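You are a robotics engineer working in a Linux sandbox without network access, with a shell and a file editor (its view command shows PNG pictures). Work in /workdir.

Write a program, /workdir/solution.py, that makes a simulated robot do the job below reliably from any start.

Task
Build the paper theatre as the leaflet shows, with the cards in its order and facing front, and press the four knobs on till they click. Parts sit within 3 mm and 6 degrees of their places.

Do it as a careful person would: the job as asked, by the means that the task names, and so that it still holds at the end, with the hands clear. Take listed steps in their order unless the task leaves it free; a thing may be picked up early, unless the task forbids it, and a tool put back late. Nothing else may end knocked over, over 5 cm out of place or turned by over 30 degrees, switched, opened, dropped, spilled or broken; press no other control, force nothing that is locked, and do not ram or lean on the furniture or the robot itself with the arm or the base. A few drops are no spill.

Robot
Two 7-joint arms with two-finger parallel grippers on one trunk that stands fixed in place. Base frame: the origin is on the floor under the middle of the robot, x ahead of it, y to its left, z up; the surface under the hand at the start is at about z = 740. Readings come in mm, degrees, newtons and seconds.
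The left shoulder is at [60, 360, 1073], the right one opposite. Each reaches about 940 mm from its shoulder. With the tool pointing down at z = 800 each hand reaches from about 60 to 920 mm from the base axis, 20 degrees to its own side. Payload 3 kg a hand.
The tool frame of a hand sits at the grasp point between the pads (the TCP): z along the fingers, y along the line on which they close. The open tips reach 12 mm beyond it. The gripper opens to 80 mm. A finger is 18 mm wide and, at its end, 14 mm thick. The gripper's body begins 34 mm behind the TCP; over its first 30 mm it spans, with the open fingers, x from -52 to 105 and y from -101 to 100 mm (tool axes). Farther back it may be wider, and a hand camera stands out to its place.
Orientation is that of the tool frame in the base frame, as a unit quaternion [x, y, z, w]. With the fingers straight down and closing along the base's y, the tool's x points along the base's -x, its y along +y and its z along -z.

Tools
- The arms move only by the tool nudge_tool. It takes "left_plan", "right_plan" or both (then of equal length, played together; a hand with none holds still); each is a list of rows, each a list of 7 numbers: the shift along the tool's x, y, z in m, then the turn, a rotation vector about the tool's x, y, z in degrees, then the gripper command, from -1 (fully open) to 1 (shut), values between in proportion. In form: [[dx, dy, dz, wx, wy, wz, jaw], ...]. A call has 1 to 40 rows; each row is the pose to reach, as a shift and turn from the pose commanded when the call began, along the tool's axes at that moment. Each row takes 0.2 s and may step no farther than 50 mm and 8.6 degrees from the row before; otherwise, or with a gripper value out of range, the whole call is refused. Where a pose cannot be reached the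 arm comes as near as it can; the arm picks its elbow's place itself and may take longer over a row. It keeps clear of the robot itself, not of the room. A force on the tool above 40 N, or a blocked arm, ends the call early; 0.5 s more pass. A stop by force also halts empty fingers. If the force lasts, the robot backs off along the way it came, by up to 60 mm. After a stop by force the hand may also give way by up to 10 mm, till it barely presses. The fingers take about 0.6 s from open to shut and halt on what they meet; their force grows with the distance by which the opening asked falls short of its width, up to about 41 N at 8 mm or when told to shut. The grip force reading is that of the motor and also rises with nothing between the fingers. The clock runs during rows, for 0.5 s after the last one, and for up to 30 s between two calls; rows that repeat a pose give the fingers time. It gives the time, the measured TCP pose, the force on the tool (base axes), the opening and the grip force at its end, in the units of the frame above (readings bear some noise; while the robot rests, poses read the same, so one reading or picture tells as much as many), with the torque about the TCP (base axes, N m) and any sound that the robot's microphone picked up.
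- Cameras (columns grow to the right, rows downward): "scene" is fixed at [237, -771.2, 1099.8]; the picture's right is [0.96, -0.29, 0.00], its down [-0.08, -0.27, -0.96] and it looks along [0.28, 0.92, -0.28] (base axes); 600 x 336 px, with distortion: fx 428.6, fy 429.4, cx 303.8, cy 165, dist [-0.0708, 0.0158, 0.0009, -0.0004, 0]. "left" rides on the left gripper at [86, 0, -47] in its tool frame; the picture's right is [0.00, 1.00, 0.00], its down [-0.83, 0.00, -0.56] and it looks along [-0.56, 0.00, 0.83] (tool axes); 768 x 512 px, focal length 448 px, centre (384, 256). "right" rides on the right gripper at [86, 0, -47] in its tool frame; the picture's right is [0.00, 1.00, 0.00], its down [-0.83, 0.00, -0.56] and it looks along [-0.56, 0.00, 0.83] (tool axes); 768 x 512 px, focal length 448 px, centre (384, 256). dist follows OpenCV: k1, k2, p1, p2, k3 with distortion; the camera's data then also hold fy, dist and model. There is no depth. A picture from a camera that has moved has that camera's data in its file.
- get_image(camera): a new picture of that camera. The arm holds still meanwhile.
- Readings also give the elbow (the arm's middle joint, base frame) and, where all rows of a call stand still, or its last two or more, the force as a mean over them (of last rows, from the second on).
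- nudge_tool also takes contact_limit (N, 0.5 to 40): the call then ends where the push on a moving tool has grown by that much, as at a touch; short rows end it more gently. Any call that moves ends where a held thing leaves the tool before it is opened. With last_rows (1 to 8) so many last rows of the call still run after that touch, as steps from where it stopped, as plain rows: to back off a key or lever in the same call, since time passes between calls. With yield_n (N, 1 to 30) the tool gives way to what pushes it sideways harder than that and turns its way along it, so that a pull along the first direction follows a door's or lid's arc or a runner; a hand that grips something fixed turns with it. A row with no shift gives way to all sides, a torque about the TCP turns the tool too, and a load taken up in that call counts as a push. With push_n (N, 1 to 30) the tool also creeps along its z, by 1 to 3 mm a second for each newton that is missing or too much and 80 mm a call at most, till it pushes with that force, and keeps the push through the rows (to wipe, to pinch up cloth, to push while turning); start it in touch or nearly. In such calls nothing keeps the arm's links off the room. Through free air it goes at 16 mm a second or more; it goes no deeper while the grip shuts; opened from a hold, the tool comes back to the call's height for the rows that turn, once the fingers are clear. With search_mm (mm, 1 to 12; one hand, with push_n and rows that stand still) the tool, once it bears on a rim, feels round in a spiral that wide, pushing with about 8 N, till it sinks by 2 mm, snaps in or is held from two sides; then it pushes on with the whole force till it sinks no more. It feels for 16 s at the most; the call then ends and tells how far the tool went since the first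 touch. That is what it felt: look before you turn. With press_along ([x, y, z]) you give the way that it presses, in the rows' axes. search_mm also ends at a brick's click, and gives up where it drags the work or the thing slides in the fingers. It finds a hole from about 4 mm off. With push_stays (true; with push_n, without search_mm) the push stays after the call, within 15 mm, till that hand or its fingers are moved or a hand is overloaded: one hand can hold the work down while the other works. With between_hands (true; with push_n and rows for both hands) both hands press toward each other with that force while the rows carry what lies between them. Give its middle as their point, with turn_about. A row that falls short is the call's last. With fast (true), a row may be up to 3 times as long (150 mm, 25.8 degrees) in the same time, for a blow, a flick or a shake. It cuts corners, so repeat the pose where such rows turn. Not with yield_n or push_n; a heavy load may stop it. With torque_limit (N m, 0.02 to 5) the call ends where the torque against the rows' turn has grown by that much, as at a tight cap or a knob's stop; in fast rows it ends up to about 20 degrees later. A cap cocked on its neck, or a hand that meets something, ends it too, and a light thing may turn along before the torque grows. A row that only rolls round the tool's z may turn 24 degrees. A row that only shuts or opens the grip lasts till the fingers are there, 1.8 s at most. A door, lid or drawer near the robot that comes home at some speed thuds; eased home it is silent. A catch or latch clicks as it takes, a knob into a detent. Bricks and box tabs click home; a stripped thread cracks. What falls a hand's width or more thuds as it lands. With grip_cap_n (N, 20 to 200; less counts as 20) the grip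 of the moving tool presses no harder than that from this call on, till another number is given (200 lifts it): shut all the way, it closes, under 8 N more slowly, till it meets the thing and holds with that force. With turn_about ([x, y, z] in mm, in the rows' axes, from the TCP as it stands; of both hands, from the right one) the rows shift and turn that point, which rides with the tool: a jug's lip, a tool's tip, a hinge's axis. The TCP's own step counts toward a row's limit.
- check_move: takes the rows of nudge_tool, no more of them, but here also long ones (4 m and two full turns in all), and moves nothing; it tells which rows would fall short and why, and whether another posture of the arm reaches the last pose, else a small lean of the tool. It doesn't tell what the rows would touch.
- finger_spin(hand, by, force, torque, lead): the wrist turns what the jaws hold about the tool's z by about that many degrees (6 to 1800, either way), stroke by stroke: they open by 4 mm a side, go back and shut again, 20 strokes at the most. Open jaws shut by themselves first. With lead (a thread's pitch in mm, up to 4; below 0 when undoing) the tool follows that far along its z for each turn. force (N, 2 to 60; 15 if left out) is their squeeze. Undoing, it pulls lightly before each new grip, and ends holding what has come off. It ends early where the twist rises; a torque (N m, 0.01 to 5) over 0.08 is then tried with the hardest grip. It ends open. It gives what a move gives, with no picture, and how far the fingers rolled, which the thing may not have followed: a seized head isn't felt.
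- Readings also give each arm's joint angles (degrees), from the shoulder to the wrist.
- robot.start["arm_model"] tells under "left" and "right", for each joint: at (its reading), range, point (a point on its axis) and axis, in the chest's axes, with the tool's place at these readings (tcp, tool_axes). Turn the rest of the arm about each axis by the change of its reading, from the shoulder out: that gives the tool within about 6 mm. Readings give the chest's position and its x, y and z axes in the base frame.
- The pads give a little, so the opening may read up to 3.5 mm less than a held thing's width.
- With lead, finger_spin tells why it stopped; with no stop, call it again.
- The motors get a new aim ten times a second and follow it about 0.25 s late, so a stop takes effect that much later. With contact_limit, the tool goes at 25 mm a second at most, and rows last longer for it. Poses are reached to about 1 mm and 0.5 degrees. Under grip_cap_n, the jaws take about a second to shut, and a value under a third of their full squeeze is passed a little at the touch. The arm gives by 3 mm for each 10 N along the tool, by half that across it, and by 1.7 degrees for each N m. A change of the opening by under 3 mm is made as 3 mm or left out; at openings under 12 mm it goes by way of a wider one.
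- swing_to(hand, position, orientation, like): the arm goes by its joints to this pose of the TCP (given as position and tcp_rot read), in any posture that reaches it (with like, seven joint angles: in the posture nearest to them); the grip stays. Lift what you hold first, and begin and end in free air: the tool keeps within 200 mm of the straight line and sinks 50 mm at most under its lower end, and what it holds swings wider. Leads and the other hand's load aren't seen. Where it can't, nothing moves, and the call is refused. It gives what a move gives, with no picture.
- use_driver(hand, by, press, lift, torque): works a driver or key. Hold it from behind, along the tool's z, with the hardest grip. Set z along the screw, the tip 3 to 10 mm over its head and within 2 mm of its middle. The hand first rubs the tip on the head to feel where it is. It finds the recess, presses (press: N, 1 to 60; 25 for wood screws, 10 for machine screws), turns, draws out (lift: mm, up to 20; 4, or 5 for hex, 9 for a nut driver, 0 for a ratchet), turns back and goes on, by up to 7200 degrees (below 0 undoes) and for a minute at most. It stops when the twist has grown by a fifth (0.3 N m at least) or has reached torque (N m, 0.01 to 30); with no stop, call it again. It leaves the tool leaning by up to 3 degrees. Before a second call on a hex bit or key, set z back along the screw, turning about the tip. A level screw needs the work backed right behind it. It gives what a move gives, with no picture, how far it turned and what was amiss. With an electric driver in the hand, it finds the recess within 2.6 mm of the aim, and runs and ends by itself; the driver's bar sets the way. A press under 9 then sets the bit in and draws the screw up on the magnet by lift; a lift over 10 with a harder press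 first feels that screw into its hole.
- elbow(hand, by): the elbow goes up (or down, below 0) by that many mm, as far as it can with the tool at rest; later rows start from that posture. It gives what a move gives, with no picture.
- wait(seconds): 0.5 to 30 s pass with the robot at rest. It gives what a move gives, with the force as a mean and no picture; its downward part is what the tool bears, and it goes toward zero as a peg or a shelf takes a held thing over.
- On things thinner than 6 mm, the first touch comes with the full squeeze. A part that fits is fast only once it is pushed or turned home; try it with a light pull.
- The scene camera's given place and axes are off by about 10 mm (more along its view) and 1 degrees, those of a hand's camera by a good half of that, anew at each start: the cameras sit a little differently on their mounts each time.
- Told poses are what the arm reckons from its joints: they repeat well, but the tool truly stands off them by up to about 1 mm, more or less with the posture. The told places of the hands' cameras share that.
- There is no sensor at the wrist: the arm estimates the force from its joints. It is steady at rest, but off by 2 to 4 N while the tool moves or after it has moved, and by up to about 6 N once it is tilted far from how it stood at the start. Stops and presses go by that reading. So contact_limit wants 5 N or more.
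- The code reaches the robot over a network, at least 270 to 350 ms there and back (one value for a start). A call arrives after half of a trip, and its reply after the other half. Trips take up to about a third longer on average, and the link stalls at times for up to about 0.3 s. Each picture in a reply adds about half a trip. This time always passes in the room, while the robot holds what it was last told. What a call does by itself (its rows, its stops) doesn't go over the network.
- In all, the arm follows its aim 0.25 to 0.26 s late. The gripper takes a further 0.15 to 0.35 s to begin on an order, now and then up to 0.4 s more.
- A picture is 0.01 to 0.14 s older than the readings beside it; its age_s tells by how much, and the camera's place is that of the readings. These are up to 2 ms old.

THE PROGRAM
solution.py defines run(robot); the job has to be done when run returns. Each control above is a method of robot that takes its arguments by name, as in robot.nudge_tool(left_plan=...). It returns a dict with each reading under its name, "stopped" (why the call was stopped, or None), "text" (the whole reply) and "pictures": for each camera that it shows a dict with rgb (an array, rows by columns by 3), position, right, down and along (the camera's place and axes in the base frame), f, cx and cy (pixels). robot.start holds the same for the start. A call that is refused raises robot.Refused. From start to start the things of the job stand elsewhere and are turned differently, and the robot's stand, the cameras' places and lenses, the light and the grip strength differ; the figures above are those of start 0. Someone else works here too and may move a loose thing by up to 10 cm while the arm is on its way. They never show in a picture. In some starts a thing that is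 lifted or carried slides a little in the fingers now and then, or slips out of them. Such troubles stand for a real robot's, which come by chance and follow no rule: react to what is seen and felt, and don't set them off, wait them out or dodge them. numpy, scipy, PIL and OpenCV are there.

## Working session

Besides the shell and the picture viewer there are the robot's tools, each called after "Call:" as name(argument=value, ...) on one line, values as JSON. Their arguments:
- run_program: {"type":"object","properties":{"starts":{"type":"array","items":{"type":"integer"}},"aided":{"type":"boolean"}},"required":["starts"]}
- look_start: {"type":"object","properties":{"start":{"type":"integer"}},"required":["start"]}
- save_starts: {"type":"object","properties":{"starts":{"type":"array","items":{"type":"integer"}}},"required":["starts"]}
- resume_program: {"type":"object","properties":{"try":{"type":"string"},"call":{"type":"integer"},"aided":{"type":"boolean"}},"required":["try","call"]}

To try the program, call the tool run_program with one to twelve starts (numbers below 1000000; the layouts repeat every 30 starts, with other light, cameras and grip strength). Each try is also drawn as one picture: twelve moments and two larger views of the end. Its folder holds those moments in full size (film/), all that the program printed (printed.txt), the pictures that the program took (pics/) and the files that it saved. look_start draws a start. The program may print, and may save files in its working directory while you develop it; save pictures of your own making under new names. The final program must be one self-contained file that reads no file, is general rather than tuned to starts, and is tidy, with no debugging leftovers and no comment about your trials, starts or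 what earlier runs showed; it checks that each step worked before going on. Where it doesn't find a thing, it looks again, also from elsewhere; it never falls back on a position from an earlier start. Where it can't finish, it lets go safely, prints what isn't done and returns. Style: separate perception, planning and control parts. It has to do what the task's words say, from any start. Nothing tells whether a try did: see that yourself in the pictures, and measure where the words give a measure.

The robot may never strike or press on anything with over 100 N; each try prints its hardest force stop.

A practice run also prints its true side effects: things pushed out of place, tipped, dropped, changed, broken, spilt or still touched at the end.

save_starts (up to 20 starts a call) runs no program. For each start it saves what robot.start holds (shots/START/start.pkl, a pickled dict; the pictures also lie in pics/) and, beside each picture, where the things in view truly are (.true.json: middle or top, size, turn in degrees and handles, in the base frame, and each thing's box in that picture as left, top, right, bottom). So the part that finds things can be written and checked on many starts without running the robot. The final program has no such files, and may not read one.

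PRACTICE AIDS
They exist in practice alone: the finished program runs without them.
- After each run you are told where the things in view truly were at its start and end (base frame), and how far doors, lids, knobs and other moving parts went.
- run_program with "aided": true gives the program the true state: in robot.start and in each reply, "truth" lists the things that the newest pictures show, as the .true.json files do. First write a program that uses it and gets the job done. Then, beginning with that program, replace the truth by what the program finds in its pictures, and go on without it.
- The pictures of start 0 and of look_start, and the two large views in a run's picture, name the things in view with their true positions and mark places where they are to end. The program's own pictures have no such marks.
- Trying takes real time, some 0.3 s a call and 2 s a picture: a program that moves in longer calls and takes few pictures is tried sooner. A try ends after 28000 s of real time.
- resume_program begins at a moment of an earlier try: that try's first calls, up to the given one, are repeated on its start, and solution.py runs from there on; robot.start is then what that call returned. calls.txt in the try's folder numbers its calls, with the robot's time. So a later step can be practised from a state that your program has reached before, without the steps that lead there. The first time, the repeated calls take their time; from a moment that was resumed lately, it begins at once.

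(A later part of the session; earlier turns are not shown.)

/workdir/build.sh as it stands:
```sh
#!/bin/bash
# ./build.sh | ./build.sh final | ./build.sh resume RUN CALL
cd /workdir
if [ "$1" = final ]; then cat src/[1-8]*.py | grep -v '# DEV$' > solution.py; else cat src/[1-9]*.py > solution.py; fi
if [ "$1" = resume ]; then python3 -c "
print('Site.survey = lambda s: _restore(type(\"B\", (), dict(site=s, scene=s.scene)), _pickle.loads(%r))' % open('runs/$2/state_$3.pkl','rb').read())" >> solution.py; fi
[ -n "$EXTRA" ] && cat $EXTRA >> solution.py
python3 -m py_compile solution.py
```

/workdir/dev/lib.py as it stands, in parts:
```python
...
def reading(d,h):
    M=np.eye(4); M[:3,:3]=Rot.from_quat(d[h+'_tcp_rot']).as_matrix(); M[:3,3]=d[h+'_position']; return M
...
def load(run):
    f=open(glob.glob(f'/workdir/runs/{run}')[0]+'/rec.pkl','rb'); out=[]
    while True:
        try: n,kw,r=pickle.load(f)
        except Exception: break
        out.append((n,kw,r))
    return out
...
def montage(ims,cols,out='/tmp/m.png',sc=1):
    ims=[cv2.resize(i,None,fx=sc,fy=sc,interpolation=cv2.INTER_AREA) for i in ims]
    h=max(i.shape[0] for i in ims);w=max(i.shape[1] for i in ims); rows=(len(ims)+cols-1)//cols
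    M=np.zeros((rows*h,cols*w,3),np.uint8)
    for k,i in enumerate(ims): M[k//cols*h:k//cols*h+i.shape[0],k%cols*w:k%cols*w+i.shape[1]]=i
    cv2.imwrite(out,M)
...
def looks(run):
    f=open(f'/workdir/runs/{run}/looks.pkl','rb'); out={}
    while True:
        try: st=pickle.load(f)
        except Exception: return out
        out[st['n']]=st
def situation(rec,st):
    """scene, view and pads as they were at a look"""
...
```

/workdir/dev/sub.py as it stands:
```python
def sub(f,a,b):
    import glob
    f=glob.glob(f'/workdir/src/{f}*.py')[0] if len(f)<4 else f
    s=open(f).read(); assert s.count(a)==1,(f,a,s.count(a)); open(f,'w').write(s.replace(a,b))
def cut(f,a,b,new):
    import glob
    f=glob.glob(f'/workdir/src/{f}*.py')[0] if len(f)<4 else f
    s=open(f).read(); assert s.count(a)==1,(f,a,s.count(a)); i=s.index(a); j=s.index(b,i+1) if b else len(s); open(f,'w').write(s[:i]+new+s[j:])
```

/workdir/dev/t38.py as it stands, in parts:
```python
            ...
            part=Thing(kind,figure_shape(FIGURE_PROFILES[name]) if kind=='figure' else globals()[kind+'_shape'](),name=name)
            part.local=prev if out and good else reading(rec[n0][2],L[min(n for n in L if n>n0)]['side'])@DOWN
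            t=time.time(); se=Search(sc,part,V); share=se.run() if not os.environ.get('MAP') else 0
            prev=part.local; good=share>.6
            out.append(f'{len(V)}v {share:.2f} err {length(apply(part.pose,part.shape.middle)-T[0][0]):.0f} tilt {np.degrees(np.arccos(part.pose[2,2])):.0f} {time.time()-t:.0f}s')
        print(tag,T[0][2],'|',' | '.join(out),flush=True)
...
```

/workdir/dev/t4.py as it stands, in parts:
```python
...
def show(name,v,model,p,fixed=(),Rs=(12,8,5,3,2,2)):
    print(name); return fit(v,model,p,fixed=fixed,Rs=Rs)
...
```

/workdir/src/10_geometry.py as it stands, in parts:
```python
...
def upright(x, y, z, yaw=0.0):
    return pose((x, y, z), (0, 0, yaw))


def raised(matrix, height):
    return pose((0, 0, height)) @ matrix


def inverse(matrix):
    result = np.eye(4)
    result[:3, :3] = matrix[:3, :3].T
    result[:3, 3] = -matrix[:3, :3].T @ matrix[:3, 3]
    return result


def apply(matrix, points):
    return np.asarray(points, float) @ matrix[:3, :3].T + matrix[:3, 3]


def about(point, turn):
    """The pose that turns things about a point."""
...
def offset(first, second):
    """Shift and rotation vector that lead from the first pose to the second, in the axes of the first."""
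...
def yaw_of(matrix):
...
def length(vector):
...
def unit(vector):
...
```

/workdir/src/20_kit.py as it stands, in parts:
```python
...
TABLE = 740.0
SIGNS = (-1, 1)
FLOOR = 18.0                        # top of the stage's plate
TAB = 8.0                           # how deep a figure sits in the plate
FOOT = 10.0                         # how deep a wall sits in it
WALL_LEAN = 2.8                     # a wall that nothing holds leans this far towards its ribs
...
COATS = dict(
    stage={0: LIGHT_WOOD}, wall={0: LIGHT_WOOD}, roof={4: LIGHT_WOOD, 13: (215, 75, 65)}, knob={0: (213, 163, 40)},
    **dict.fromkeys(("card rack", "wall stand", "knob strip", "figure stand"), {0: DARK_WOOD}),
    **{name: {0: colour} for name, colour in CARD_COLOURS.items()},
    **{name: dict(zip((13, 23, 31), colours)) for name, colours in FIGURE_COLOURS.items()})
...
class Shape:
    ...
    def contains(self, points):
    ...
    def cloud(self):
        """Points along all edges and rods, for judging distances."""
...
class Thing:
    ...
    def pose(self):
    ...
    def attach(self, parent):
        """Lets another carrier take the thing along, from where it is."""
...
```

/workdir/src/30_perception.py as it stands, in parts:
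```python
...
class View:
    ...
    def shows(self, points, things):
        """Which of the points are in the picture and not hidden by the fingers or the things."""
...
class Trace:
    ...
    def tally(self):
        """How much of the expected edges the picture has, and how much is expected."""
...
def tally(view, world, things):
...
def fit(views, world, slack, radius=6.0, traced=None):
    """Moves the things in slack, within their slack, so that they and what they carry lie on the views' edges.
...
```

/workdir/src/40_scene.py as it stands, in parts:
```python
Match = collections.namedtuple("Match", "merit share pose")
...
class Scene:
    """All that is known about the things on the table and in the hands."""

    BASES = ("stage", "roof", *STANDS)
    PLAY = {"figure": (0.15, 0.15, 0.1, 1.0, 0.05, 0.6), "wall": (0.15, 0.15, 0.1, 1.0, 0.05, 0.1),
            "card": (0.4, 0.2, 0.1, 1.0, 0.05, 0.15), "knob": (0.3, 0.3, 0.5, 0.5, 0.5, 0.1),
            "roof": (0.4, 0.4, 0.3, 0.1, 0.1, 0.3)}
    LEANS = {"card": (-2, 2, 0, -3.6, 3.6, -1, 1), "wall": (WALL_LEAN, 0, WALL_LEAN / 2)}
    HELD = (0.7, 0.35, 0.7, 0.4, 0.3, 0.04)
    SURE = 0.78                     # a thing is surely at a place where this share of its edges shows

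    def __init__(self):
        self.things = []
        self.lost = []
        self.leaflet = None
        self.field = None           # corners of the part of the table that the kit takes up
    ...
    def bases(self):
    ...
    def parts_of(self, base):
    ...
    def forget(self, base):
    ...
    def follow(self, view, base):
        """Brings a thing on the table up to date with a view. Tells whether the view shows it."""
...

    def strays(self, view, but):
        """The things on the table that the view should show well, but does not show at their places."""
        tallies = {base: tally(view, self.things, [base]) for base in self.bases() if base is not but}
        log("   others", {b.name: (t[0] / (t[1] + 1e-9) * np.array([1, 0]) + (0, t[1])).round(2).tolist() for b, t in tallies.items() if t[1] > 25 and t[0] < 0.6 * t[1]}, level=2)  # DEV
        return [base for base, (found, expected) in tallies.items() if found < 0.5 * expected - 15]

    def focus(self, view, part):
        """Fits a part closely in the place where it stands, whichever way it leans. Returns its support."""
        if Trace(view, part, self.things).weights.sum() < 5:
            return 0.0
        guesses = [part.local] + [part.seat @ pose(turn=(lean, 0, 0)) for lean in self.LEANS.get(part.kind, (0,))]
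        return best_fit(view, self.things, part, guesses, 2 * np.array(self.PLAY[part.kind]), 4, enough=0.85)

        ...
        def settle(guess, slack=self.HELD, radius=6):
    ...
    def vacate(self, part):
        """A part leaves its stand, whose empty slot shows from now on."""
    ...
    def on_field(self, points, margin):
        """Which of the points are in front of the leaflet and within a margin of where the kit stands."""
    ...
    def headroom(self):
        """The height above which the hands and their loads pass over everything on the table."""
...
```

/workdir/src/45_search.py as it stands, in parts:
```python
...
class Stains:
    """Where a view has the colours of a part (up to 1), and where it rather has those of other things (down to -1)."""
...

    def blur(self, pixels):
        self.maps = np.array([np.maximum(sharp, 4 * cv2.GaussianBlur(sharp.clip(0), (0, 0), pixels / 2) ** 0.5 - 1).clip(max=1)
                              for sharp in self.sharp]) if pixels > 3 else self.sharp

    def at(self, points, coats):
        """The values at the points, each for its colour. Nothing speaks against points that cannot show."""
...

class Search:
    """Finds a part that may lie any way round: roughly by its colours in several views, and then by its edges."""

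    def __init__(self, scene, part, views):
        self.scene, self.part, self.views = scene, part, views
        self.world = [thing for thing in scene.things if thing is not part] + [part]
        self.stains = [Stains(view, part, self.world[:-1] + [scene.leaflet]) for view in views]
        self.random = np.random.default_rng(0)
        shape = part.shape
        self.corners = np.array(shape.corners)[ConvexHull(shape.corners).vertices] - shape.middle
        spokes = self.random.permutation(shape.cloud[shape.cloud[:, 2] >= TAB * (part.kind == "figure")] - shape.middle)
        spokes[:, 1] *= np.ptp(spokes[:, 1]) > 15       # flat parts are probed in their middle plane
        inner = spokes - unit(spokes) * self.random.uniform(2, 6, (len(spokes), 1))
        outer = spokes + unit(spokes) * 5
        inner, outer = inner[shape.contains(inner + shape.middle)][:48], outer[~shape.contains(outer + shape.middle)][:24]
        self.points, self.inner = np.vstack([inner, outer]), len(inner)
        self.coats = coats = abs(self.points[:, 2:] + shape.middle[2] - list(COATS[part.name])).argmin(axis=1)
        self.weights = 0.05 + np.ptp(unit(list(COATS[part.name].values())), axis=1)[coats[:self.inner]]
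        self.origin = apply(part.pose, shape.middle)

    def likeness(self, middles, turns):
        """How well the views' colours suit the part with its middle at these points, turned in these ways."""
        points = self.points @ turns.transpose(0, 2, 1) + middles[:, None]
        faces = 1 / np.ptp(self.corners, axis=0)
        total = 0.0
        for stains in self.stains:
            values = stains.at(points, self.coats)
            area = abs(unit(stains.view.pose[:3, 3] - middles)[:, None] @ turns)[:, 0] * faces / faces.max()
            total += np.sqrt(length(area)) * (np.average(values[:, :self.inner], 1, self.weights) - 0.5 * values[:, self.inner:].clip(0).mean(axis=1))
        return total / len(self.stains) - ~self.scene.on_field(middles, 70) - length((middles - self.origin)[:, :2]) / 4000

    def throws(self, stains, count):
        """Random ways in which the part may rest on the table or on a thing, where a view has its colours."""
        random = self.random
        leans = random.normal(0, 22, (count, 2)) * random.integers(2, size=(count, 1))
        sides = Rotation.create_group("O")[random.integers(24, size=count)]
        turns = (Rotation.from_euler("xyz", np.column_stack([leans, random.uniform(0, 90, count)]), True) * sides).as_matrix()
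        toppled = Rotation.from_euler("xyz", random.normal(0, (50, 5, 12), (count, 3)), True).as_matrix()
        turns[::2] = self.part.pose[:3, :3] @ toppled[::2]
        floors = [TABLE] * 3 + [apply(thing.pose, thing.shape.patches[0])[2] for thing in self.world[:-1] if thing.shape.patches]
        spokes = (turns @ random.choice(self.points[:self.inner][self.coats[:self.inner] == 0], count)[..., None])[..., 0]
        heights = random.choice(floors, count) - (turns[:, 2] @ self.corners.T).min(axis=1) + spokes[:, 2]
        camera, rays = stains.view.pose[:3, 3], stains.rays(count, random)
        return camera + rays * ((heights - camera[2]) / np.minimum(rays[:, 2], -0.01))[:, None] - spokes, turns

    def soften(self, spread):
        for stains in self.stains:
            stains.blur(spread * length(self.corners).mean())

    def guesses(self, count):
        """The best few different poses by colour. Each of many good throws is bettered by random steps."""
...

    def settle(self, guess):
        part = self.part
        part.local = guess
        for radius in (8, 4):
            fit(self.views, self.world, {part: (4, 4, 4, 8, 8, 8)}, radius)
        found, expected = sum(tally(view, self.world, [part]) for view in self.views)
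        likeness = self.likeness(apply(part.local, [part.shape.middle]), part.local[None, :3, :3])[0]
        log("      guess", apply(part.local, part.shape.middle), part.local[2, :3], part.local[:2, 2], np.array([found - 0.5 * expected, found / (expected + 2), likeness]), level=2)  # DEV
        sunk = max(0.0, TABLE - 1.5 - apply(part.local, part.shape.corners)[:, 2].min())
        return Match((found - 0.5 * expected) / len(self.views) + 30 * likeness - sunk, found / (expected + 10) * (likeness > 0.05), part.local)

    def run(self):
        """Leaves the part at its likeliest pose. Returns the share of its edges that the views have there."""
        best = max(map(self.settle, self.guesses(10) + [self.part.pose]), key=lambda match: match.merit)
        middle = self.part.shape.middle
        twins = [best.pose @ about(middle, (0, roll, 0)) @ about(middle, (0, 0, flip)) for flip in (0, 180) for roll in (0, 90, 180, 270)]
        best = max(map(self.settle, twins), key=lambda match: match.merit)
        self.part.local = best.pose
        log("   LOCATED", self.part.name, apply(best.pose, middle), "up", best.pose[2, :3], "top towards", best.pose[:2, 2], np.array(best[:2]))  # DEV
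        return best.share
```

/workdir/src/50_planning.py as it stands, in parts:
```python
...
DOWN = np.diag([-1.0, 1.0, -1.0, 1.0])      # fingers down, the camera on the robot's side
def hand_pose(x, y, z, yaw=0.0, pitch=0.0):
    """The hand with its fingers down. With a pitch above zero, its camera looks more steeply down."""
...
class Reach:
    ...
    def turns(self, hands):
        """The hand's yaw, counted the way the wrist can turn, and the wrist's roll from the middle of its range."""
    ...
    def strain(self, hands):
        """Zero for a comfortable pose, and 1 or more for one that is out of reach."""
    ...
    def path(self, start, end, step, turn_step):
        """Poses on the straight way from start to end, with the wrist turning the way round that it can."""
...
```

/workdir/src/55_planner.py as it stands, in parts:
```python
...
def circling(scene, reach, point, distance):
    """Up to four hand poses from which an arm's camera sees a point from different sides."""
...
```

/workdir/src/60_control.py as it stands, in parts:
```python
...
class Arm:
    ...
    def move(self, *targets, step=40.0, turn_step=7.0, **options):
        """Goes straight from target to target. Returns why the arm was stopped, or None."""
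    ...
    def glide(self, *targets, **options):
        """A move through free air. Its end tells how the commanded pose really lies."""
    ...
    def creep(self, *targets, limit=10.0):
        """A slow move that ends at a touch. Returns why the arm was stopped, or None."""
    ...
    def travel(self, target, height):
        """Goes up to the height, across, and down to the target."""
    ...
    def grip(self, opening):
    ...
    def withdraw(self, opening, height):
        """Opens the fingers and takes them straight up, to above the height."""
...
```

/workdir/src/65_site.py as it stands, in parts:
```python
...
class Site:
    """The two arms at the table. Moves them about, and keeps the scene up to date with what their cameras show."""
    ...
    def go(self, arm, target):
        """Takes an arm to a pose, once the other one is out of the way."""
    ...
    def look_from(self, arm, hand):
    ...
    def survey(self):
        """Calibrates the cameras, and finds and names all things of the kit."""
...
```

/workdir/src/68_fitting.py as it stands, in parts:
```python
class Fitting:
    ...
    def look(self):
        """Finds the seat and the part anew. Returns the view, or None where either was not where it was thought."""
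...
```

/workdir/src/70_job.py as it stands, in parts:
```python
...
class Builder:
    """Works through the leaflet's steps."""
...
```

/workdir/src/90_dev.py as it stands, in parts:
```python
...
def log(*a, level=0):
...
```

View /tmp/m.png

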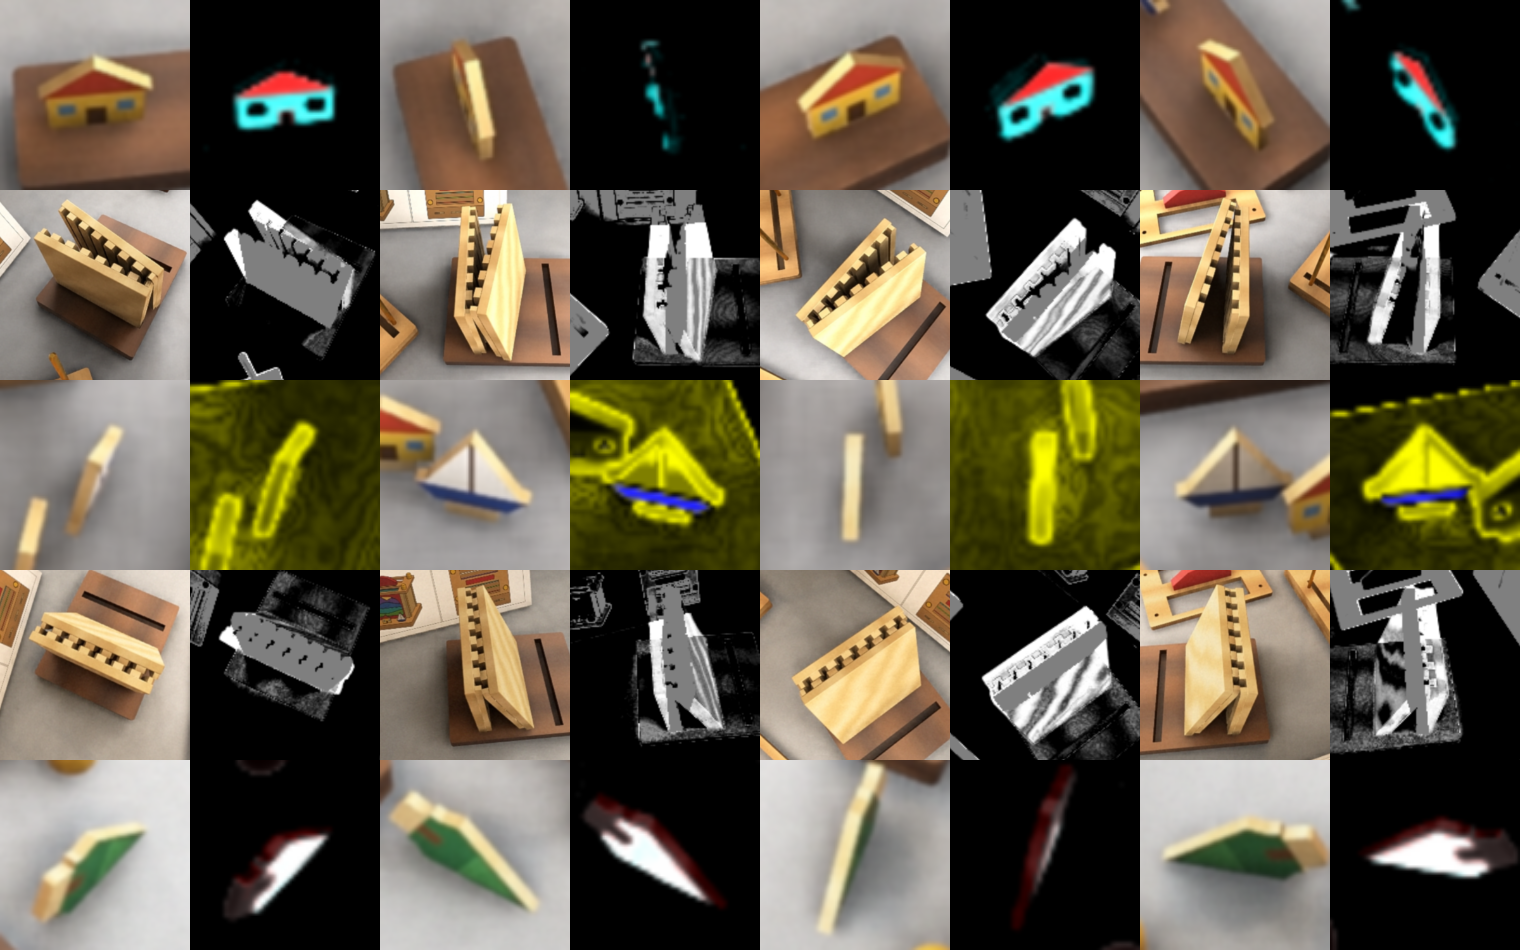

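```bash
cd /workdir/dev; cat > /tmp/e.py <<'E'
from sub import *
sub('40','"wall": (WALL_LEAN, 0, WALL_LEAN / 2)}','"wall": (WALL_LEAN, 0, WALL_LEAN / 2, -WALL_LEAN)}')
sub('40','''    def strays(self''','''    def refresh(self, views):
        """Brings all things that the views show well up to date. A falling part may have knocked them."""
        for base in self.bases():
            view = max(views, key=lambda view: tally(view, self.things, [base])[0])
            if view.shows(apply(base.pose, base.shape.patches), []).all() and self.follow(view, base):
                for part in self.parts_of(base):
                    self.focus(view, part)

    def strays(self''')
cut('45','class Search:','    def throws','''class Search:
    """Finds a part that may lie any way round: roughly by its colours in several views, and then by its edges."""

    def __init__(self, scene, part, views):
        self.scene, self.part, self.views = scene, part, views
        self.before = part.pose
        self.stains = [Stains(view, part, scene.things + [scene.leaflet]) for view in views]
        self.random = np.random.default_rng(0)
        shape = part.shape
        self.corners = np.array(shape.corners)[ConvexHull(shape.corners).vertices] - shape.middle
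        spokes = self.random.permutation(shape.cloud[shape.cloud[:, 2] >= TAB * (part.kind == "figure")] - shape.middle)
        self.face = np.ptp(spokes[:, 1]) / 2 * (part.kind in FLAT)      # flat parts are probed on the nearer face
        spokes[:, 1] *= part.kind not in FLAT
        inner = spokes - unit(spokes) * self.random.uniform(2, 6, (len(spokes), 1))
        inner = inner[shape.contains(inner + shape.middle)][:48]
        outer = spokes + unit(spokes) * 5
        outer = outer[~shape.contains(outer + shape.middle)][:24]
        self.points, self.inner = np.vstack([inner, outer]), len(inner)
        self.coats = abs(self.points[:, 2:] + shape.middle[2] - list(COATS[part.name])).argmin(axis=1)
        self.weights = 0.05 + np.ptp(unit(list(COATS[part.name].values())), axis=1)[self.coats[:self.inner]]

    def likeness(self, middles, turns):
        """How well the views' colours suit the part with its middle at these points, turned in these ways."""
        points = self.points @ turns.transpose(0, 2, 1) + middles[:, None]
        faces = 1 / np.ptp(self.corners, axis=0)
        total = 0.0
        for stains in self.stains:
            facing = unit(stains.view.pose[:3, 3] - middles)[:, None] @ turns
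            values = stains.at(points + self.face * np.sign(facing[..., 1:2]) * turns[:, None, :, 1], self.coats)
            contrast = np.average(values[:, :self.inner], 1, self.weights) - values[:, self.inner:].clip(0).mean(1) / 2
            total += contrast * np.sqrt(length(facing[:, 0] * faces / faces.max()))
        way = length((middles - apply(self.before, self.part.shape.middle))[:, :2])
        return total / len(self.stains) - ~self.scene.on_field(middles, 70) - way / 4000

''')
sub('45','turns[::2] = self.part.pose[:3, :3] @','turns[::2] = self.before[:3, :3] @')
sub('45','for thing in self.world[:-1] if thing.shape.patches]','for thing in self.scene.things if thing.shape.patches]')
cut('45','    def settle(self, guess)',None,'''    def settle(self, guess):
        """Fits the part by its edges. It speaks against a pose if it cuts into things, or is turned far from before."""
        part, world = self.part, self.scene.things + [self.part]
        part.local = guess
        for radius in (8, 4):
            fit(self.views, world, {part: (4, 4, 4, 8, 8, 8)}, radius)
        found, expected = sum(tally(view, world, [part]) for view in self.views)
        likeness = self.likeness(apply(part.local, [part.shape.middle]), part.local[None, :3, :3])[0]
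        sunk = max(0.0, TABLE - 1.5 - apply(part.local, part.shape.corners)[:, 2].min())
        inner = apply(part.local, self.points[:self.inner] + part.shape.middle)
        cut = sum(thing.shape.contains(apply(inverse(thing.pose), inner)).mean() for thing in self.scene.things if thing.parent)
        turned = length(offset(self.before, part.local)[3:]) / 180 * (part.kind != "knob")
        merit = (found - 0.5 * expected) / len(self.views) + 30 * (likeness - cut) - sunk
        log("      guess", apply(part.local, part.shape.middle), part.local[2, :3], part.local[:2, 2], np.array([merit, found / (expected + 2), likeness, cut, turned]), level=2)  # DEV
        return Match(merit - turned * (30 if part.kind == "card" else 1), found / (expected + 10) * (likeness > 0), part.local)

    def run(self, places):
        """Leaves the part at its likeliest pose, be it one of these places. Returns the share of its edges that show."""
        best = max(map(self.settle, self.guesses(10) + places), key=lambda match: match.merit)
        middle = self.part.shape.middle
        twins = [best.pose @ about(middle, (0, roll, 0)) @ about(middle, (0, 0, flip))
                 for flip in (0, 180) for roll in (0, 90, 180, 270)]
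        best = max(map(self.settle, twins), key=lambda match: match.merit)
        self.part.local = best.pose
        log("   LOCATED", self.part.name, apply(best.pose, middle), "up", best.pose[2, :3], "top towards", best.pose[:2, 2], np.array(best[:2]))  # DEV
        return best.share


''')
sub('20','''SIGNS = (-1, 1)
''','''SIGNS = (-1, 1)
FLAT = ("figure", "wall", "card")
''')
s=open('t38.py').read()
s=s.replace("""part.local=prev if out and good else reading(rec[n0][2],L[min(n for n in L if n>n0)]['side'])@DOWN
""","""m0=max(n for n in L if n<n0); sc0,v0,_=situation(rec,L[m0]); p0=min([p for p in sc0.things if p.name==name],key=lambda p:length(p.pose[:2,3]-v0.hand[:2,3])).pose
            side=L[m0]['side']; part.local=prev if out and good else reading(rec[n0][2],side)@inverse(reading(rec[m0+2][2],side))@p0
            sc.refresh(V)
""").replace("se.run()","se.run([p0,part.local])").replace("np.arccos(part.pose[2,2])","np.arccos(part.pose[2,2].clip(-1,1))")
open('t38.py','w').write(s)
E
PYTHONPATH=. python3 /tmp/e.py; (python3 t38.py '^(0|12|2)' > /tmp/o1 2>&1 &  python3 t38.py '^(3|4|9)' > /tmp/o2 2>&1; wait); cat /tmp/o1 /tmp/o2 | cut -c1-120
```

```text
0knob 0 | 4v 0.49 err 2 tilt 89 3s | 4v 0.85 err 1 tilt 1 3s
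0house 0 | 4v 0.83 err 1 tilt 1 3s | 4v 0.85 err 1 tilt 0 3s
0wall 7 | 4v 0.45 err 36 tilt 7 5s | 4v 0.36 err 28 tilt 21 4s
0lake 18 | 4v 0.87 err 1 tilt 18 3s | 4v 0.86 err 1 tilt 18 3s
0cloud 90 | 4v 0.91 err 0 tilt 90 3s | 4v 0.93 err 1 tilt 90 3s
12knob 0 | 4v 0.84 err 1 tilt 1 3s | 4v 0.82 err 1 tilt 2 3s
12house 3 | 4v 0.80 err 1 tilt 3 3s | 4v 0.84 err 0 tilt 3 3s
12boat 0 | 4v 0.00 err 404 tilt 65 3s | 4v 0.00 err 421 tilt 38 3s
12wall 39 | 4v 0.80 err 1 tilt 39 5s | 4v 0.79 err 2 tilt 39 5s
12cloud 4 | 4v 0.86 err 2 tilt 4 3s | 4v 0.88 err 2 tilt 4 4s
12hill 90 | 4v 0.85 err 1 tilt 90 3s | 4v 0.86 err 1 tilt 90 3s
2knob 130 | 4v 0.79 err 2 tilt 128 2s | 4v 0.77 err 2 tilt 132 2s
2house 90 | 4v 0.86 err 2 tilt 91 3s | 4v 0.87 err 2 tilt 90 3s
2tree 90 | 4v 0.87 err 2 tilt 90 3s | 4v 0.88 err 2 tilt 90 3s
2wall 86 | 4v 0.90 err 2 tilt 86 5s
2meadow 1 | 4v 0.90 err 2 tilt 1 3s | 4v 0.92 err 2 tilt 1 3s
2mountain 28 | 4v 0.87 err 2 tilt 28 3s | 4v 0.89 err 2 tilt 28 2s
3knob 0 | 4v 0.88 err 2 tilt 1 3s | 4v 0.88 err 2 tilt 1 3s
3tree 108 | 4v 0.80 err 1 tilt 107 4s | 4v 0.86 err 1 tilt 108 4s
3boat 95 | 4v 0.83 err 2 tilt 95 3s | 4v 0.77 err 3 tilt 91 3s
3wall 3 | 4v 0.85 err 2 tilt 2 4s | 4v 0.77 err 2 tilt 3 5s
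3lake 4 | 4v 0.91 err 2 tilt 4 3s | 4v 0.84 err 2 tilt 4 3s
3curtain 16 | 4v 0.89 err 2 tilt 15 3s | 4v 0.82 err 2 tilt 15 3s
4knob 0 | 4v 0.87 err 3 tilt 1 3s | 4v 0.87 err 2 tilt 1 3s
4tree 63 | 4v 0.88 err 1 tilt 63 4s | 4v 0.87 err 2 tilt 62 3s
4house 0 | 4v 0.83 err 2 tilt 1 3s | 4v 0.88 err 2 tilt 0 3s
4wall 7 | 4v 0.90 err 29 tilt 23 4s | 4v 0.00 err 29 tilt 23 5s
4curtain 4 | 4v 0.86 err 3 tilt 4 2s | 4v 0.88 err 3 tilt 4 2s
4lake 28 | 4v 0.68 err 3 tilt 29 2s | 4v 0.89 err 2 tilt 28 2s
9knob 0 | 4v 0.84 err 2 tilt 2 2s | 4v 0.79 err 2 tilt 2 2s
9boat 90 | 4v 0.80 err 3 tilt 86 3s | 4v 0.81 err 2 tilt 87 2s
9tree 114 | 4v 0.00 err 2 tilt 114 3s | 4v 0.89 err 2 tilt 114 4s
9wall 81 | 4v 0.82 err 2 tilt 81 5s | 4v 0.84 err 2 tilt 81 5s
9curtain 4 | 4v 0.86 err 2 tilt 4 2s | 4v 0.87 err 2 tilt 4 3s
9hill 76 | 4v 0.84 err 2 tilt 76 3s | 4v 0.88 err 2 tilt 76 4s
```

```bash
cd /workdir/dev; cat > /tmp/e.py <<'E'
from sub import *
sub('40',', WALL_LEAN / 2, -WALL_LEAN)}',', WALL_LEAN / 2)}')
sub('40','''                for part in self.parts_of(base):
                    self.focus(view, part)
''','''                for part in self.parts_of(base):
                    self.focus(view, part, (-7, -3) * (base.kind == "wall stand"))
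''')
sub('40','def focus(self, view, part):','def focus(self, view, part, more_leans=()):')
sub('40','''        guesses = [part.local] + [part.seat @ pose(turn=(lean, 0, 0)) for lean in self.LEANS.get(part.kind, (0,))]
''','''        leans = self.LEANS.get(part.kind, (0,)) + more_leans
        guesses = [part.local] + [part.seat @ pose(turn=(lean, 0, 0)) for lean in leans]
''')
sub('45','''        return Match(merit - turned * (30 if part.kind == "card" else 1), found / (expected + 10) * (likeness > 0), part.local)''',
'''        share = found / (expected + 10) if likeness > -0.15 and cut < 0.3 else 0.0
        return Match(merit - turned * (30 if part.kind == "card" else 1), share, part.local)''')
cut('45','    def blur(self','    def at(','''    def soften(self, pixels, strictness):
        """Spreads the stains by some pixels, and lets other colours count for less."""
        spread = [4 * np.sqrt(cv2.GaussianBlur(sharp.clip(0), (0, 0), pixels / 2)) - 1 for sharp in self.sharp]
        self.maps = np.maximum(self.sharp, spread if pixels > 3 else -1).clip(-strictness, 1)

''')
sub('45','stains.blur(spread * length(self.corners).mean())','stains.soften(spread * length(self.corners).mean(), min(1, 0.025 / spread))')
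sub('45','''        twins = [best.pose @ about(middle, (0, roll, 0)) @ about(middle, (0, 0, flip))
                 for flip in (0, 180) for roll in (0, 90, 180, 270)]''','''        twins = [best.pose @ about(middle, (0, 0, flip)) @ about(middle, (0, roll, 0))
                 for flip in (0, 90 if self.part.kind == "knob" else 180) for roll in (0, 90, 180, 270)]''')
E
PYTHONPATH=. python3 /tmp/e.py; (python3 t38.py '^(0|12|2)' > /tmp/o1 2>&1 &  python3 t38.py '^(3|4|9)' > /tmp/o2 2>&1; wait); cat /tmp/o1 /tmp/o2 | sed 's/4v //g; s/ [0-9]*s//g; s/err //g; s/tilt //g' | paste - - -
```

```text
0knob 0 | 0.86 5 178 | 0.85 1 1	0house 0 | 0.83 1 1 | 0.85 1 0	0wall 7 | 0.55 24 93 | 0.44 24 95
0lake 18 | 0.87 1 18 | 0.86 1 18	0cloud 90 | 0.91 0 90 | 0.93 1 90	12knob 0 | 0.84 1 1 | 0.82 1 2
12house 3 | 0.80 1 3 | 0.84 0 3	12boat 0 | 0.39 401 143 | 0.80 0 0	12wall 39 | 0.80 1 39 | 0.79 2 39
12cloud 4 | 0.60 2 2 | 0.89 2 4	12hill 90 | 0.85 1 90 | 0.86 1 90	2knob 130 | 0.77 2 128 | 0.78 2 132
2house 90 | 0.86 2 91 | 0.87 2 90	2tree 90 | 0.87 2 90 | 0.88 2 90	2wall 86 | 0.90 2 86
2meadow 1 | 0.90 2 1 | 0.91 2 1	2mountain 28 | 0.87 2 28 | 0.89 2 28	3knob 0 | 0.87 2 0 | 0.87 2 1
3tree 108 | 0.81 1 107 | 0.85 1 108	3boat 95 | 0.83 2 95 | 0.83 2 95	3wall 3 | 0.85 2 2 | 0.77 2 3
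3lake 4 | 0.92 2 4 | 0.84 2 4	3curtain 16 | 0.89 2 15 | 0.82 2 15	4knob 0 | 0.86 3 1 | 0.88 2 0
4tree 63 | 0.87 1 63 | 0.88 2 62	4house 0 | 0.83 2 1 | 0.88 2 0	4wall 7 | 0.66 26 154 | 0.60 28 156
4curtain 4 | 0.86 3 4 | 0.88 3 4	4lake 28 | 0.68 3 29 | 0.89 2 28	9knob 0 | 0.85 2 2 | 0.80 2 2
9boat 90 | 0.79 3 86 | 0.80 2 87	9tree 114 | 0.85 2 114 | 0.90 2 114	9wall 81 | 0.82 2 81 | 0.84 2 81
9curtain 4 | 0.86 2 4 | 0.87 2 4	9hill 76 | 0.84 2 76 | 0.88 2 76	
```

```bash
cd /workdir; ls runs/018_start141/state* | tail -2; tail -4 runs/018_start141/log.txt | cut -c1-150; tail -5 runs/018_start141/calls.txt | cut -c1-100; ls runs/020_start151/state* | sort -V | tail -1; cd dev; python3 -c "
from lib import *
rec=load('020_start151'); m=rec[0][2]['arm_model']
for s in m: print(s,m[s]['range'])
print(np.array(m['left']['point']),np.array(m['left']['axis']))
L=looks('020_start151'); ims=[]
for run in ('020_start151','018_start141'):
    rec=load(run); L=looks(run)
    for n in sorted(L)[-2:]: ims.append(situation(rec,L[n])[1].rgb[::-1,::-1,::-1].astype(np.uint8))
montage(ims,2,sc=.7)
"
```

```text
runs/018_start141/state_62.pkl
runs/018_start141/state_83.pkl
[122]    focus 0.82 [ 0.16 -0.16 -0.65  2.61 -0.13 -0.03]
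[124]    gripped 12.9 40.8 [-0.5  0.5  1. ] [ 0.38  0.09 -0.36  0.13 -0.16  0.35]
[126]    !! stopped in row 4 (right hand): the held thing left the tool; the commanded pose is now the measured one None 0.0
[126] TROUBLE the wall slipped out of the fingers
126 249.3 s nudge_tool
127 249.7 s get_image
128 252.8 s nudge_tool
129 253.2 s get_image
130 257.5 s nudge_tool
runs/020_start151/state_129.pkl
left [[-164.0, 164.0], [-99.0, 99.0], [-164.0, 164.0], [6.0, 174.0], [-164.0, 164.0], [-33.0, 179.0], [-209.0, 119.0]]
right [[-164.0, 164.0], [-99.0, 99.0], [-164.0, 164.0], [6.0, 174.0], [-164.0, 164.0], [-33.0, 179.0], [-209.0, 119.0]]
[[ 60.  360.    0. ]
 [ 60.  360.    0. ]
 [  7.4 353.4 311.5]
 [ 88.2 362.6 325.4]
 [460.5 405.  207.8]
 [460.5 405.  207.8]
 [548.  415.  100.8]] [[ 0.    0.   -1.  ]
 [-0.12  0.99  0.  ]
 [ 0.17  0.02 -0.99]
 [-0.11  0.99  0.  ]
 [-0.86 -0.1   0.49]
 [-0.11  0.99  0.  ]
 [ 0.   -0.    1.  ]]
```

View /tmp/m.png

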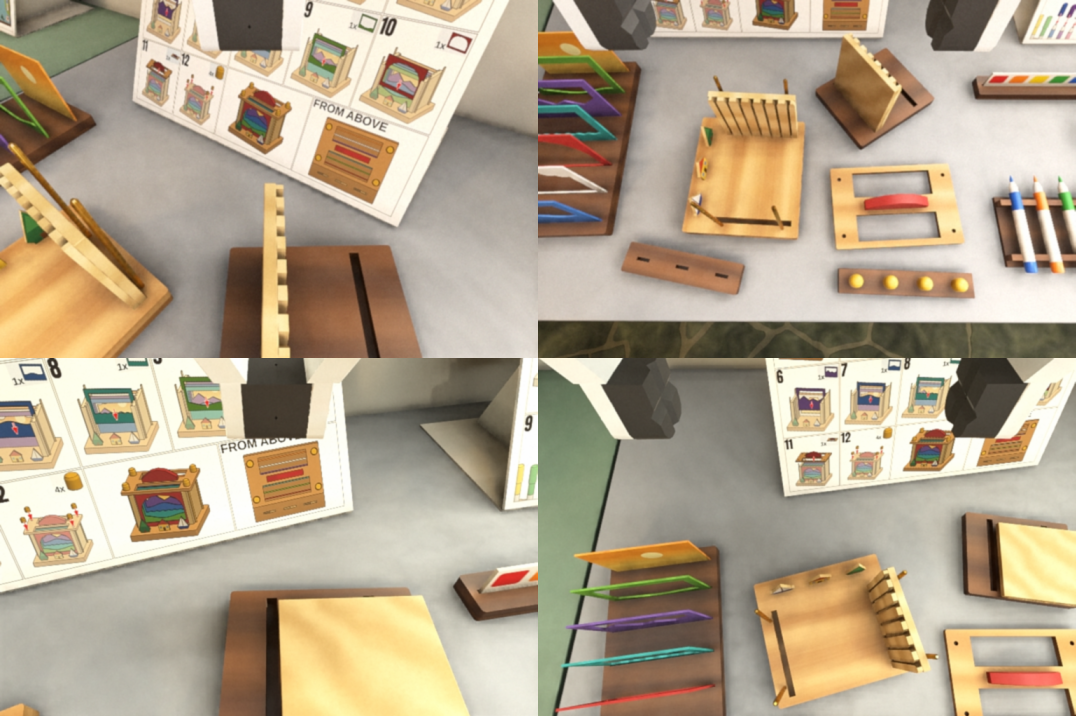

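```bash
cd /workdir; ls runs/018_start141/state* | sort -V | tail -1; cat > dev/x_exp.py <<'E'


def _tr(arm, key):
    T = arm.robot.get_image(camera=arm.side)['truth']
    return [(t['centre'], t['yaw'], t.get('tilt')) for t in T if key in t['name']]
def _build(b):
    S, sc = b.site, b.scene
    S.survey()
    for a in S.arms.values(): a.aim, a.opening = a.pose, a.width
    arm = S.arms['right']; part = sc.parts_of(sc['wall stand'])[0]
    sc.vacate(part); part.attach(None); sc.forget(part)
    V = [S.look_from(arm, h) for h in circling(sc, arm.reach, np.array([606., -356, 760]), 330)]
    sc.refresh(V); print('share', Search(sc, part, V).run([part.pose]), part.pose.round(3).tolist())
    # finger reach
    arm.opening = 30; S.go(arm, hand_pose(430, -60 * 0 - 0, 1000)); 
    spot = sc['wall stand'].pose[:3, 3] + (130, -40, 0)
    S.go(arm, hand_pose(*spot[:2], 775)); arm.creep(hand_pose(*spot[:2], 745), limit=6); print('touch', arm.pose[2, 3], arm.force)
    arm.glide(raised(arm.aim, 30))
    # corner pinch
    for sx, cz, inset in ((1, 112, 20), (-1, 112, 14)):
        inward = unit((-sx, 0, -1)); point = np.array([54. * sx, -2.5, cz]) + inset * inward
        w = apply(part.pose, point); d = part.pose[:3, :3] @ inward
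        hands = [hand_pose(*w[:2], 754.6 + 12.5, np.degrees(np.arctan2(d[1], d[0])) + k) for k in (0, 180)]
        hand = min(hands, key=arm.reach.strain)
        arm.opening = 76; S.go(arm, raised(hand, 40)); print('down', arm.creep(hand, limit=7), arm.pose[2, 3]); arm.grip(0); arm.grip(0)
        print('width', arm.width, arm.reply['right_grip_force'], arm.force, _tr(arm, 'side wall'))
        if arm.width > 20:
            for dz in (15, 40, 80):
                arm.move(raised(arm.aim, dz), step=5); print(' up', arm.width, _tr(arm, 'side wall'))
            break
        arm.withdraw(76, 800); part.local[:2, 3] += np.array(_tr(arm, 'side wall')[-1][0][:2]) - apply(part.pose, part.shape.middle)[:2]
Builder.build = _build
Builder.free_hands = lambda b: None
Site_park = Site.park
Site.park = lambda s, but=None: Site_park(s, but) if but else None
E
EXTRA=dev/x_exp.py ./build.sh resume 018_start141 $(ls runs/018_start141/state* | sort -V | tail -1 | grep -oE '[0-9]+\.pkl' | cut -d. -f1)
```

```text
runs/018_start141/state_118.pkl
```

Call:
resume_program(try="018_start141", call=130, aided=true)

```text
start 141: the program ran to its end; ended at 316 s after 21 calls; force stops 2, the hardest at 146 N; side effects: none; picture: runs/021_start141/film.png
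truly, at the start (base frame, mm): theatre stage middle [523.0, -60.0, 809.0], turned 104.0 degrees; side wall middle [622.0, -301.0, 801.0], turned -98.0 degrees; side wall middle [613.0, -370.0, 801.0], turned 82.0 degrees; sky card middle [607.0, 178.0, 795.0], turned -83.0 degrees; cloud card middle [402.0, 151.0, 795.0], turned -83.0 degrees; mountain card middle [525.0, 167.0, 795.0], turned -83.0 degrees; hill card middle [360.0, 146.0, 795.0], turned -83.0 degrees; lake card middle [485.0, 162.0, 795.0], turned -83.0 degrees; meadow card middle [565.0, 172.0, 795.0], turned -83.0 degrees; curtain card middle [444.0, 156.0, 795.0], turned -83.0 degrees; theatre roof middle [458.0, -305.0, 760.0], turned -90.0 degrees; tree figure middle [364.0, -138.0, 771.0], turned -98.0 degrees; house figure middle [380.0, -29.0, 767.0], turned -98.0 degrees; boat figure middle [372.0, -84.0, 769.0], turned -98.0 degrees; roof knob middle [357.0, -214.0, 759.0], turned -88.0 degrees; roof knob middle [359.0, -259.0, 759.0], turned -88.0 degrees
truly, at the end (base frame, mm): theatre stage middle [525.0, -59.0, 809.0], turned 105.0 degrees; side wall middle [588.0, -330.0, 761.0], turned -19.0 degrees; side wall middle [527.0, -128.0, 804.0], turned 105.0 degrees; sky card middle [607.0, 178.0, 795.0], turned -83.0 degrees; mountain card middle [525.0, 167.0, 795.0], turned -83.0 degrees; hill card middle [360.0, 146.0, 795.0], turned -83.0 degrees; lake card middle [485.0, 162.0, 795.0], turned -83.0 degrees; meadow card middle [565.0, 172.0, 795.0], turned -83.0 degrees; theatre roof middle [458.0, -305.0, 760.0], turned -90.0 degrees; roof knob middle [357.0, -214.0, 759.0], turned -88.0 degrees; roof knob middle [359.0, -259.0, 759.0], turned -88.0 degrees; roof knob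 middle [361.0, -304.0, 759.0], turned -88.0 degrees; roof knob middle [363.0, -349.0, 759.0], turned -88.0 degrees; figure holder middle [372.0, -84.0, 747.0], turned -98.0 degrees; knob board middle [360.0, -282.0, 748.0], turned -88.0 degrees; wall holder middle [619.0, -332.0, 747.0], turned -97.0 degrees
share 0.865601913603299 [[0.991, 0.0, -0.131, 613.933], [-0.131, -0.001, -0.991, -301.766], [-0.0, 1.0, -0.001, 763.796], [0.0, 0.0, 0.0, 1.0]]
touch 752.2997111878656 [-0.7 -0.2 -0.5]
down None 767.1997111878657
width 0.0 31.8 [-0.5  0.4 -0.3] [([588.0, -329.0, 762.0], -9.0, 90), ([525.0, -129.0, 804.0], 104.0, 0)]
Cannot go on: the right arm did not get there: stopped in row 23 (right hand): the force on the tool passed its limit at 146 N (the readings are from after the stop); the commanded pose is now the measured one.
Not done: wall, sky, cloud, mountain, hill, lake, meadow, curtain, roof, knob, knob, knob, knob
real 60 cpu 6
```

```bash
cd /workdir/dev; python3 -c "
from lib import *
rec=load('021_start141')
for i,(n,kw,r) in enumerate(rec):
    if 'right_plan' in kw and i>12: print(i,len(kw['right_plan']),np.array(kw['right_plan'][-1])*[1e3,1e3,1e3,1,1,1,1],np.array(r['right_joint angles']).round(),np.array(r['right_position']).round(),np.array(r['right_elbow']).round(), r['right_contact_force'],round(yaw_of(reading(r,'right')@DOWN)))
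print(rec[-1][2]['text'][:900]); print((np.array(rec[-1][1]['right_plan'])*[1e3,1e3,1e3,1,1,1,1])[17:])
"
```

```text
13 31 [ 107.    -27.43  -24.73   -0.     -0.   -127.49   -0.9 ] [ -16.   31.   11.  119.  -12.   31. -124.] [ 641. -403.  807.] [ 287. -409. 1303.] [-0.4, 0.0, 0.3] 128
14 9 [ 0.   0.  40.   0.   0.   0.  -0.9] [ -15.   36.   10.  118.  -13.   27. -123.] [ 641. -403.  767.] [ 307. -412. 1280.] [-0.3, -0.2, 1.2] 128
15 1 [0. 0. 0. 0. 0. 0. 1.] [ -15.   36.   10.  118.  -13.   27. -123.] [ 641. -403.  767.] [ 307. -412. 1280.] [-4.5, 1.0, 9.0] 128
16 1 [0. 0. 0. 0. 0. 0. 1.] [ -15.   36.   10.  118.  -13.   27. -123.] [ 641. -403.  767.] [ 307. -412. 1280.] [-0.5, 0.4, -0.3] 128
18 1 [ 0.   0.   0.   0.   0.   0.  -0.9] [ -15.   36.   10.  118.  -13.   27. -123.] [ 641. -403.  767.] [ 307. -412. 1280.] [0.0, 0.0, 0.7] 128
19 5 [ -0.06  -0.13 -70.     0.    -0.    -0.    -0.9 ] [ -18.   27.   13.  120.  -11.   34. -125.] [ 640. -402.  838.] [ 271. -407. 1318.] [0.7, -0.3, 0.1] 128
21 23 [-286.98  -11.29   30.27   -0.04    0.12   90.04   -0.9 ] [  5.  14.  18. 145. -12.  21.  -4.] [ 474. -168.  826.] [ 211. -322. 1360.] [-2.0, -0.5, 1.7] 38
time_s: 315.6
left_position: [381.6, 562.2, 1059.8]
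left_tcp_rot: [0.002, 1.0, 0.001, -0.002]
left_contact_force: [-0.3, 1.9, -0.1]
left_ft_torque: [-0.36, -0.08, -0.02]
left_width: 79.9
left_grip_force: 0.0
left_joint angles: [-28.4, -29.1, -3.5, 149.3, -2.2, 59.9, -30.5]
left_elbow: [-13.9, 325.9, 1389.1]
right_position: [474.2, -168.4, 825.5]
right_tcp_rot: [-0.323, 0.946, -0.001, 0.001]
right_contact_force: [-2.0, -0.5, 1.7]
right_ft_torque: [0.18, -0.16, 0.17]
right_width: 76.6
right_grip_force: 0.0
right_joint angles: [4.9, 14.2, 17.9, 145.4, -12.1, 21.3, -4.2]
right_elbow: [211.0, -322.0, 1360.0]
right joints allow a turn about the tool's z of: [170.0, -240.0]
chest position: [0.1, 0.0, 1073.1]
chest axes: [[1.0, 0.0, 0.0], [0.0, 1.0, 0.0], [0.0, 0.0, 1.0]]
stops so far: 2, the hardest at 146 N
stopped in row 23 (right hand): the force on the tool passed its limit at 146 N (the re
[[-287.07  -11.48  -72.63   -0.04    0.12   90.04   -0.9 ]
 [-287.07  -11.48  -72.63   -0.04    0.12   90.04   -0.9 ]
 [-287.06  -11.45  -55.48   -0.04    0.12   90.04   -0.9 ]
 [-287.03  -11.38  -21.18   -0.04    0.12   90.04   -0.9 ]
 [-287.    -11.32   13.12   -0.04    0.12   90.04   -0.9 ]
 [-286.98  -11.29   30.27   -0.04    0.12   90.04   -0.9 ]]
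```

View /workdir/runs/021_start141/film.png

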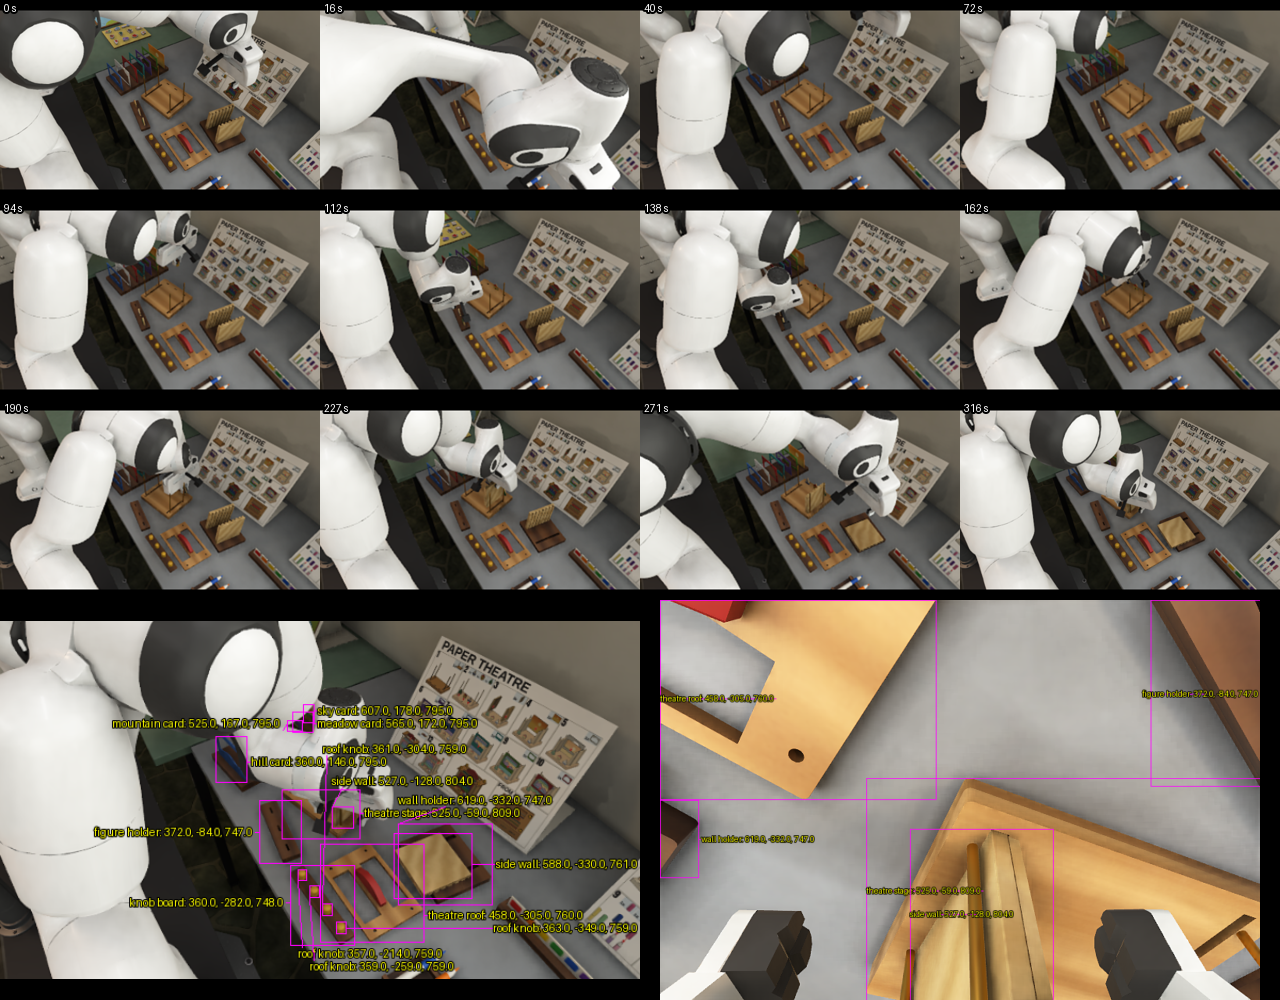

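```bash
cd /workdir
python3 - <<'E'
s=open('/workdir/dev/x_exp.py').read()
a=s.index("    arm = S.arms['right']"); b=s.index("Builder.build")
s=s[:a]+'''    arm = S.arms['right']; L = S.arms['left']
    def chk(arm, *targets):
        rows = [offset(arm.aim, t) for t in targets]
        return arm.robot.check_move(**{arm.side + '_plan': [[*(r[:3] / 1000).tolist(), *r[3:].tolist(), -1.0] for r in rows]})
    r = chk(arm, hand_pose(600, -200, 900)); print({k: v for k, v in r.items() if k != 'truth'})
    r = chk(arm, hand_pose(600, -200, 900), hand_pose(1300, -200, 900)); print({k: v for k, v in r.items() if k != 'truth'})
    for x, y in ((400, -100), (600, -300), (600, 50)):
        out = []
        for d in range(0, 360, 45):
            for yaw in (0, 90, 180):
                h = pose((x, y, 770), 45 * upright(0, 0, 0, d)[:3, 0]) @ upright(0, 0, 0, yaw) @ DOWN
                t = chk(arm, *arm.reach.path(arm.aim, raised(h, 150), 200, 40), h)['text']
                if ('short' in t) != (arm.reach.strain(h) > 1): out.append((d, yaw, round(float(arm.reach.strain(h)), 2), t[:110]))
        print(x, y, len(out), out[:5])
    P = pose((480, 0, 1000), (45, 0, 0)) @ pose((0, 0, -20))
    gl = pose((0, 10, 11), (-90, 0, 0)) @ upright(0, 0, 0, -90) @ DOWN; gr = pose((0, 0, 33)) @ DOWN
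    L.opening, arm.opening = 30, 24
    for a, g in ((arm, gr), (L, gl)): a.travel(P @ g @ pose((0, 0, -90)), 920)
    for a, g in ((L, gl), (arm, gr)): print(a.creep(P @ g), offset(P @ g, a.pose), a.reply[a.side + '_joint angles']); a.look()
'''+s[b:]
open('/workdir/dev/x_exp.py','w').write(s)
E
EXTRA=dev/x_exp.py ./build.sh resume 018_start141 118
```

```text
(no output)
```

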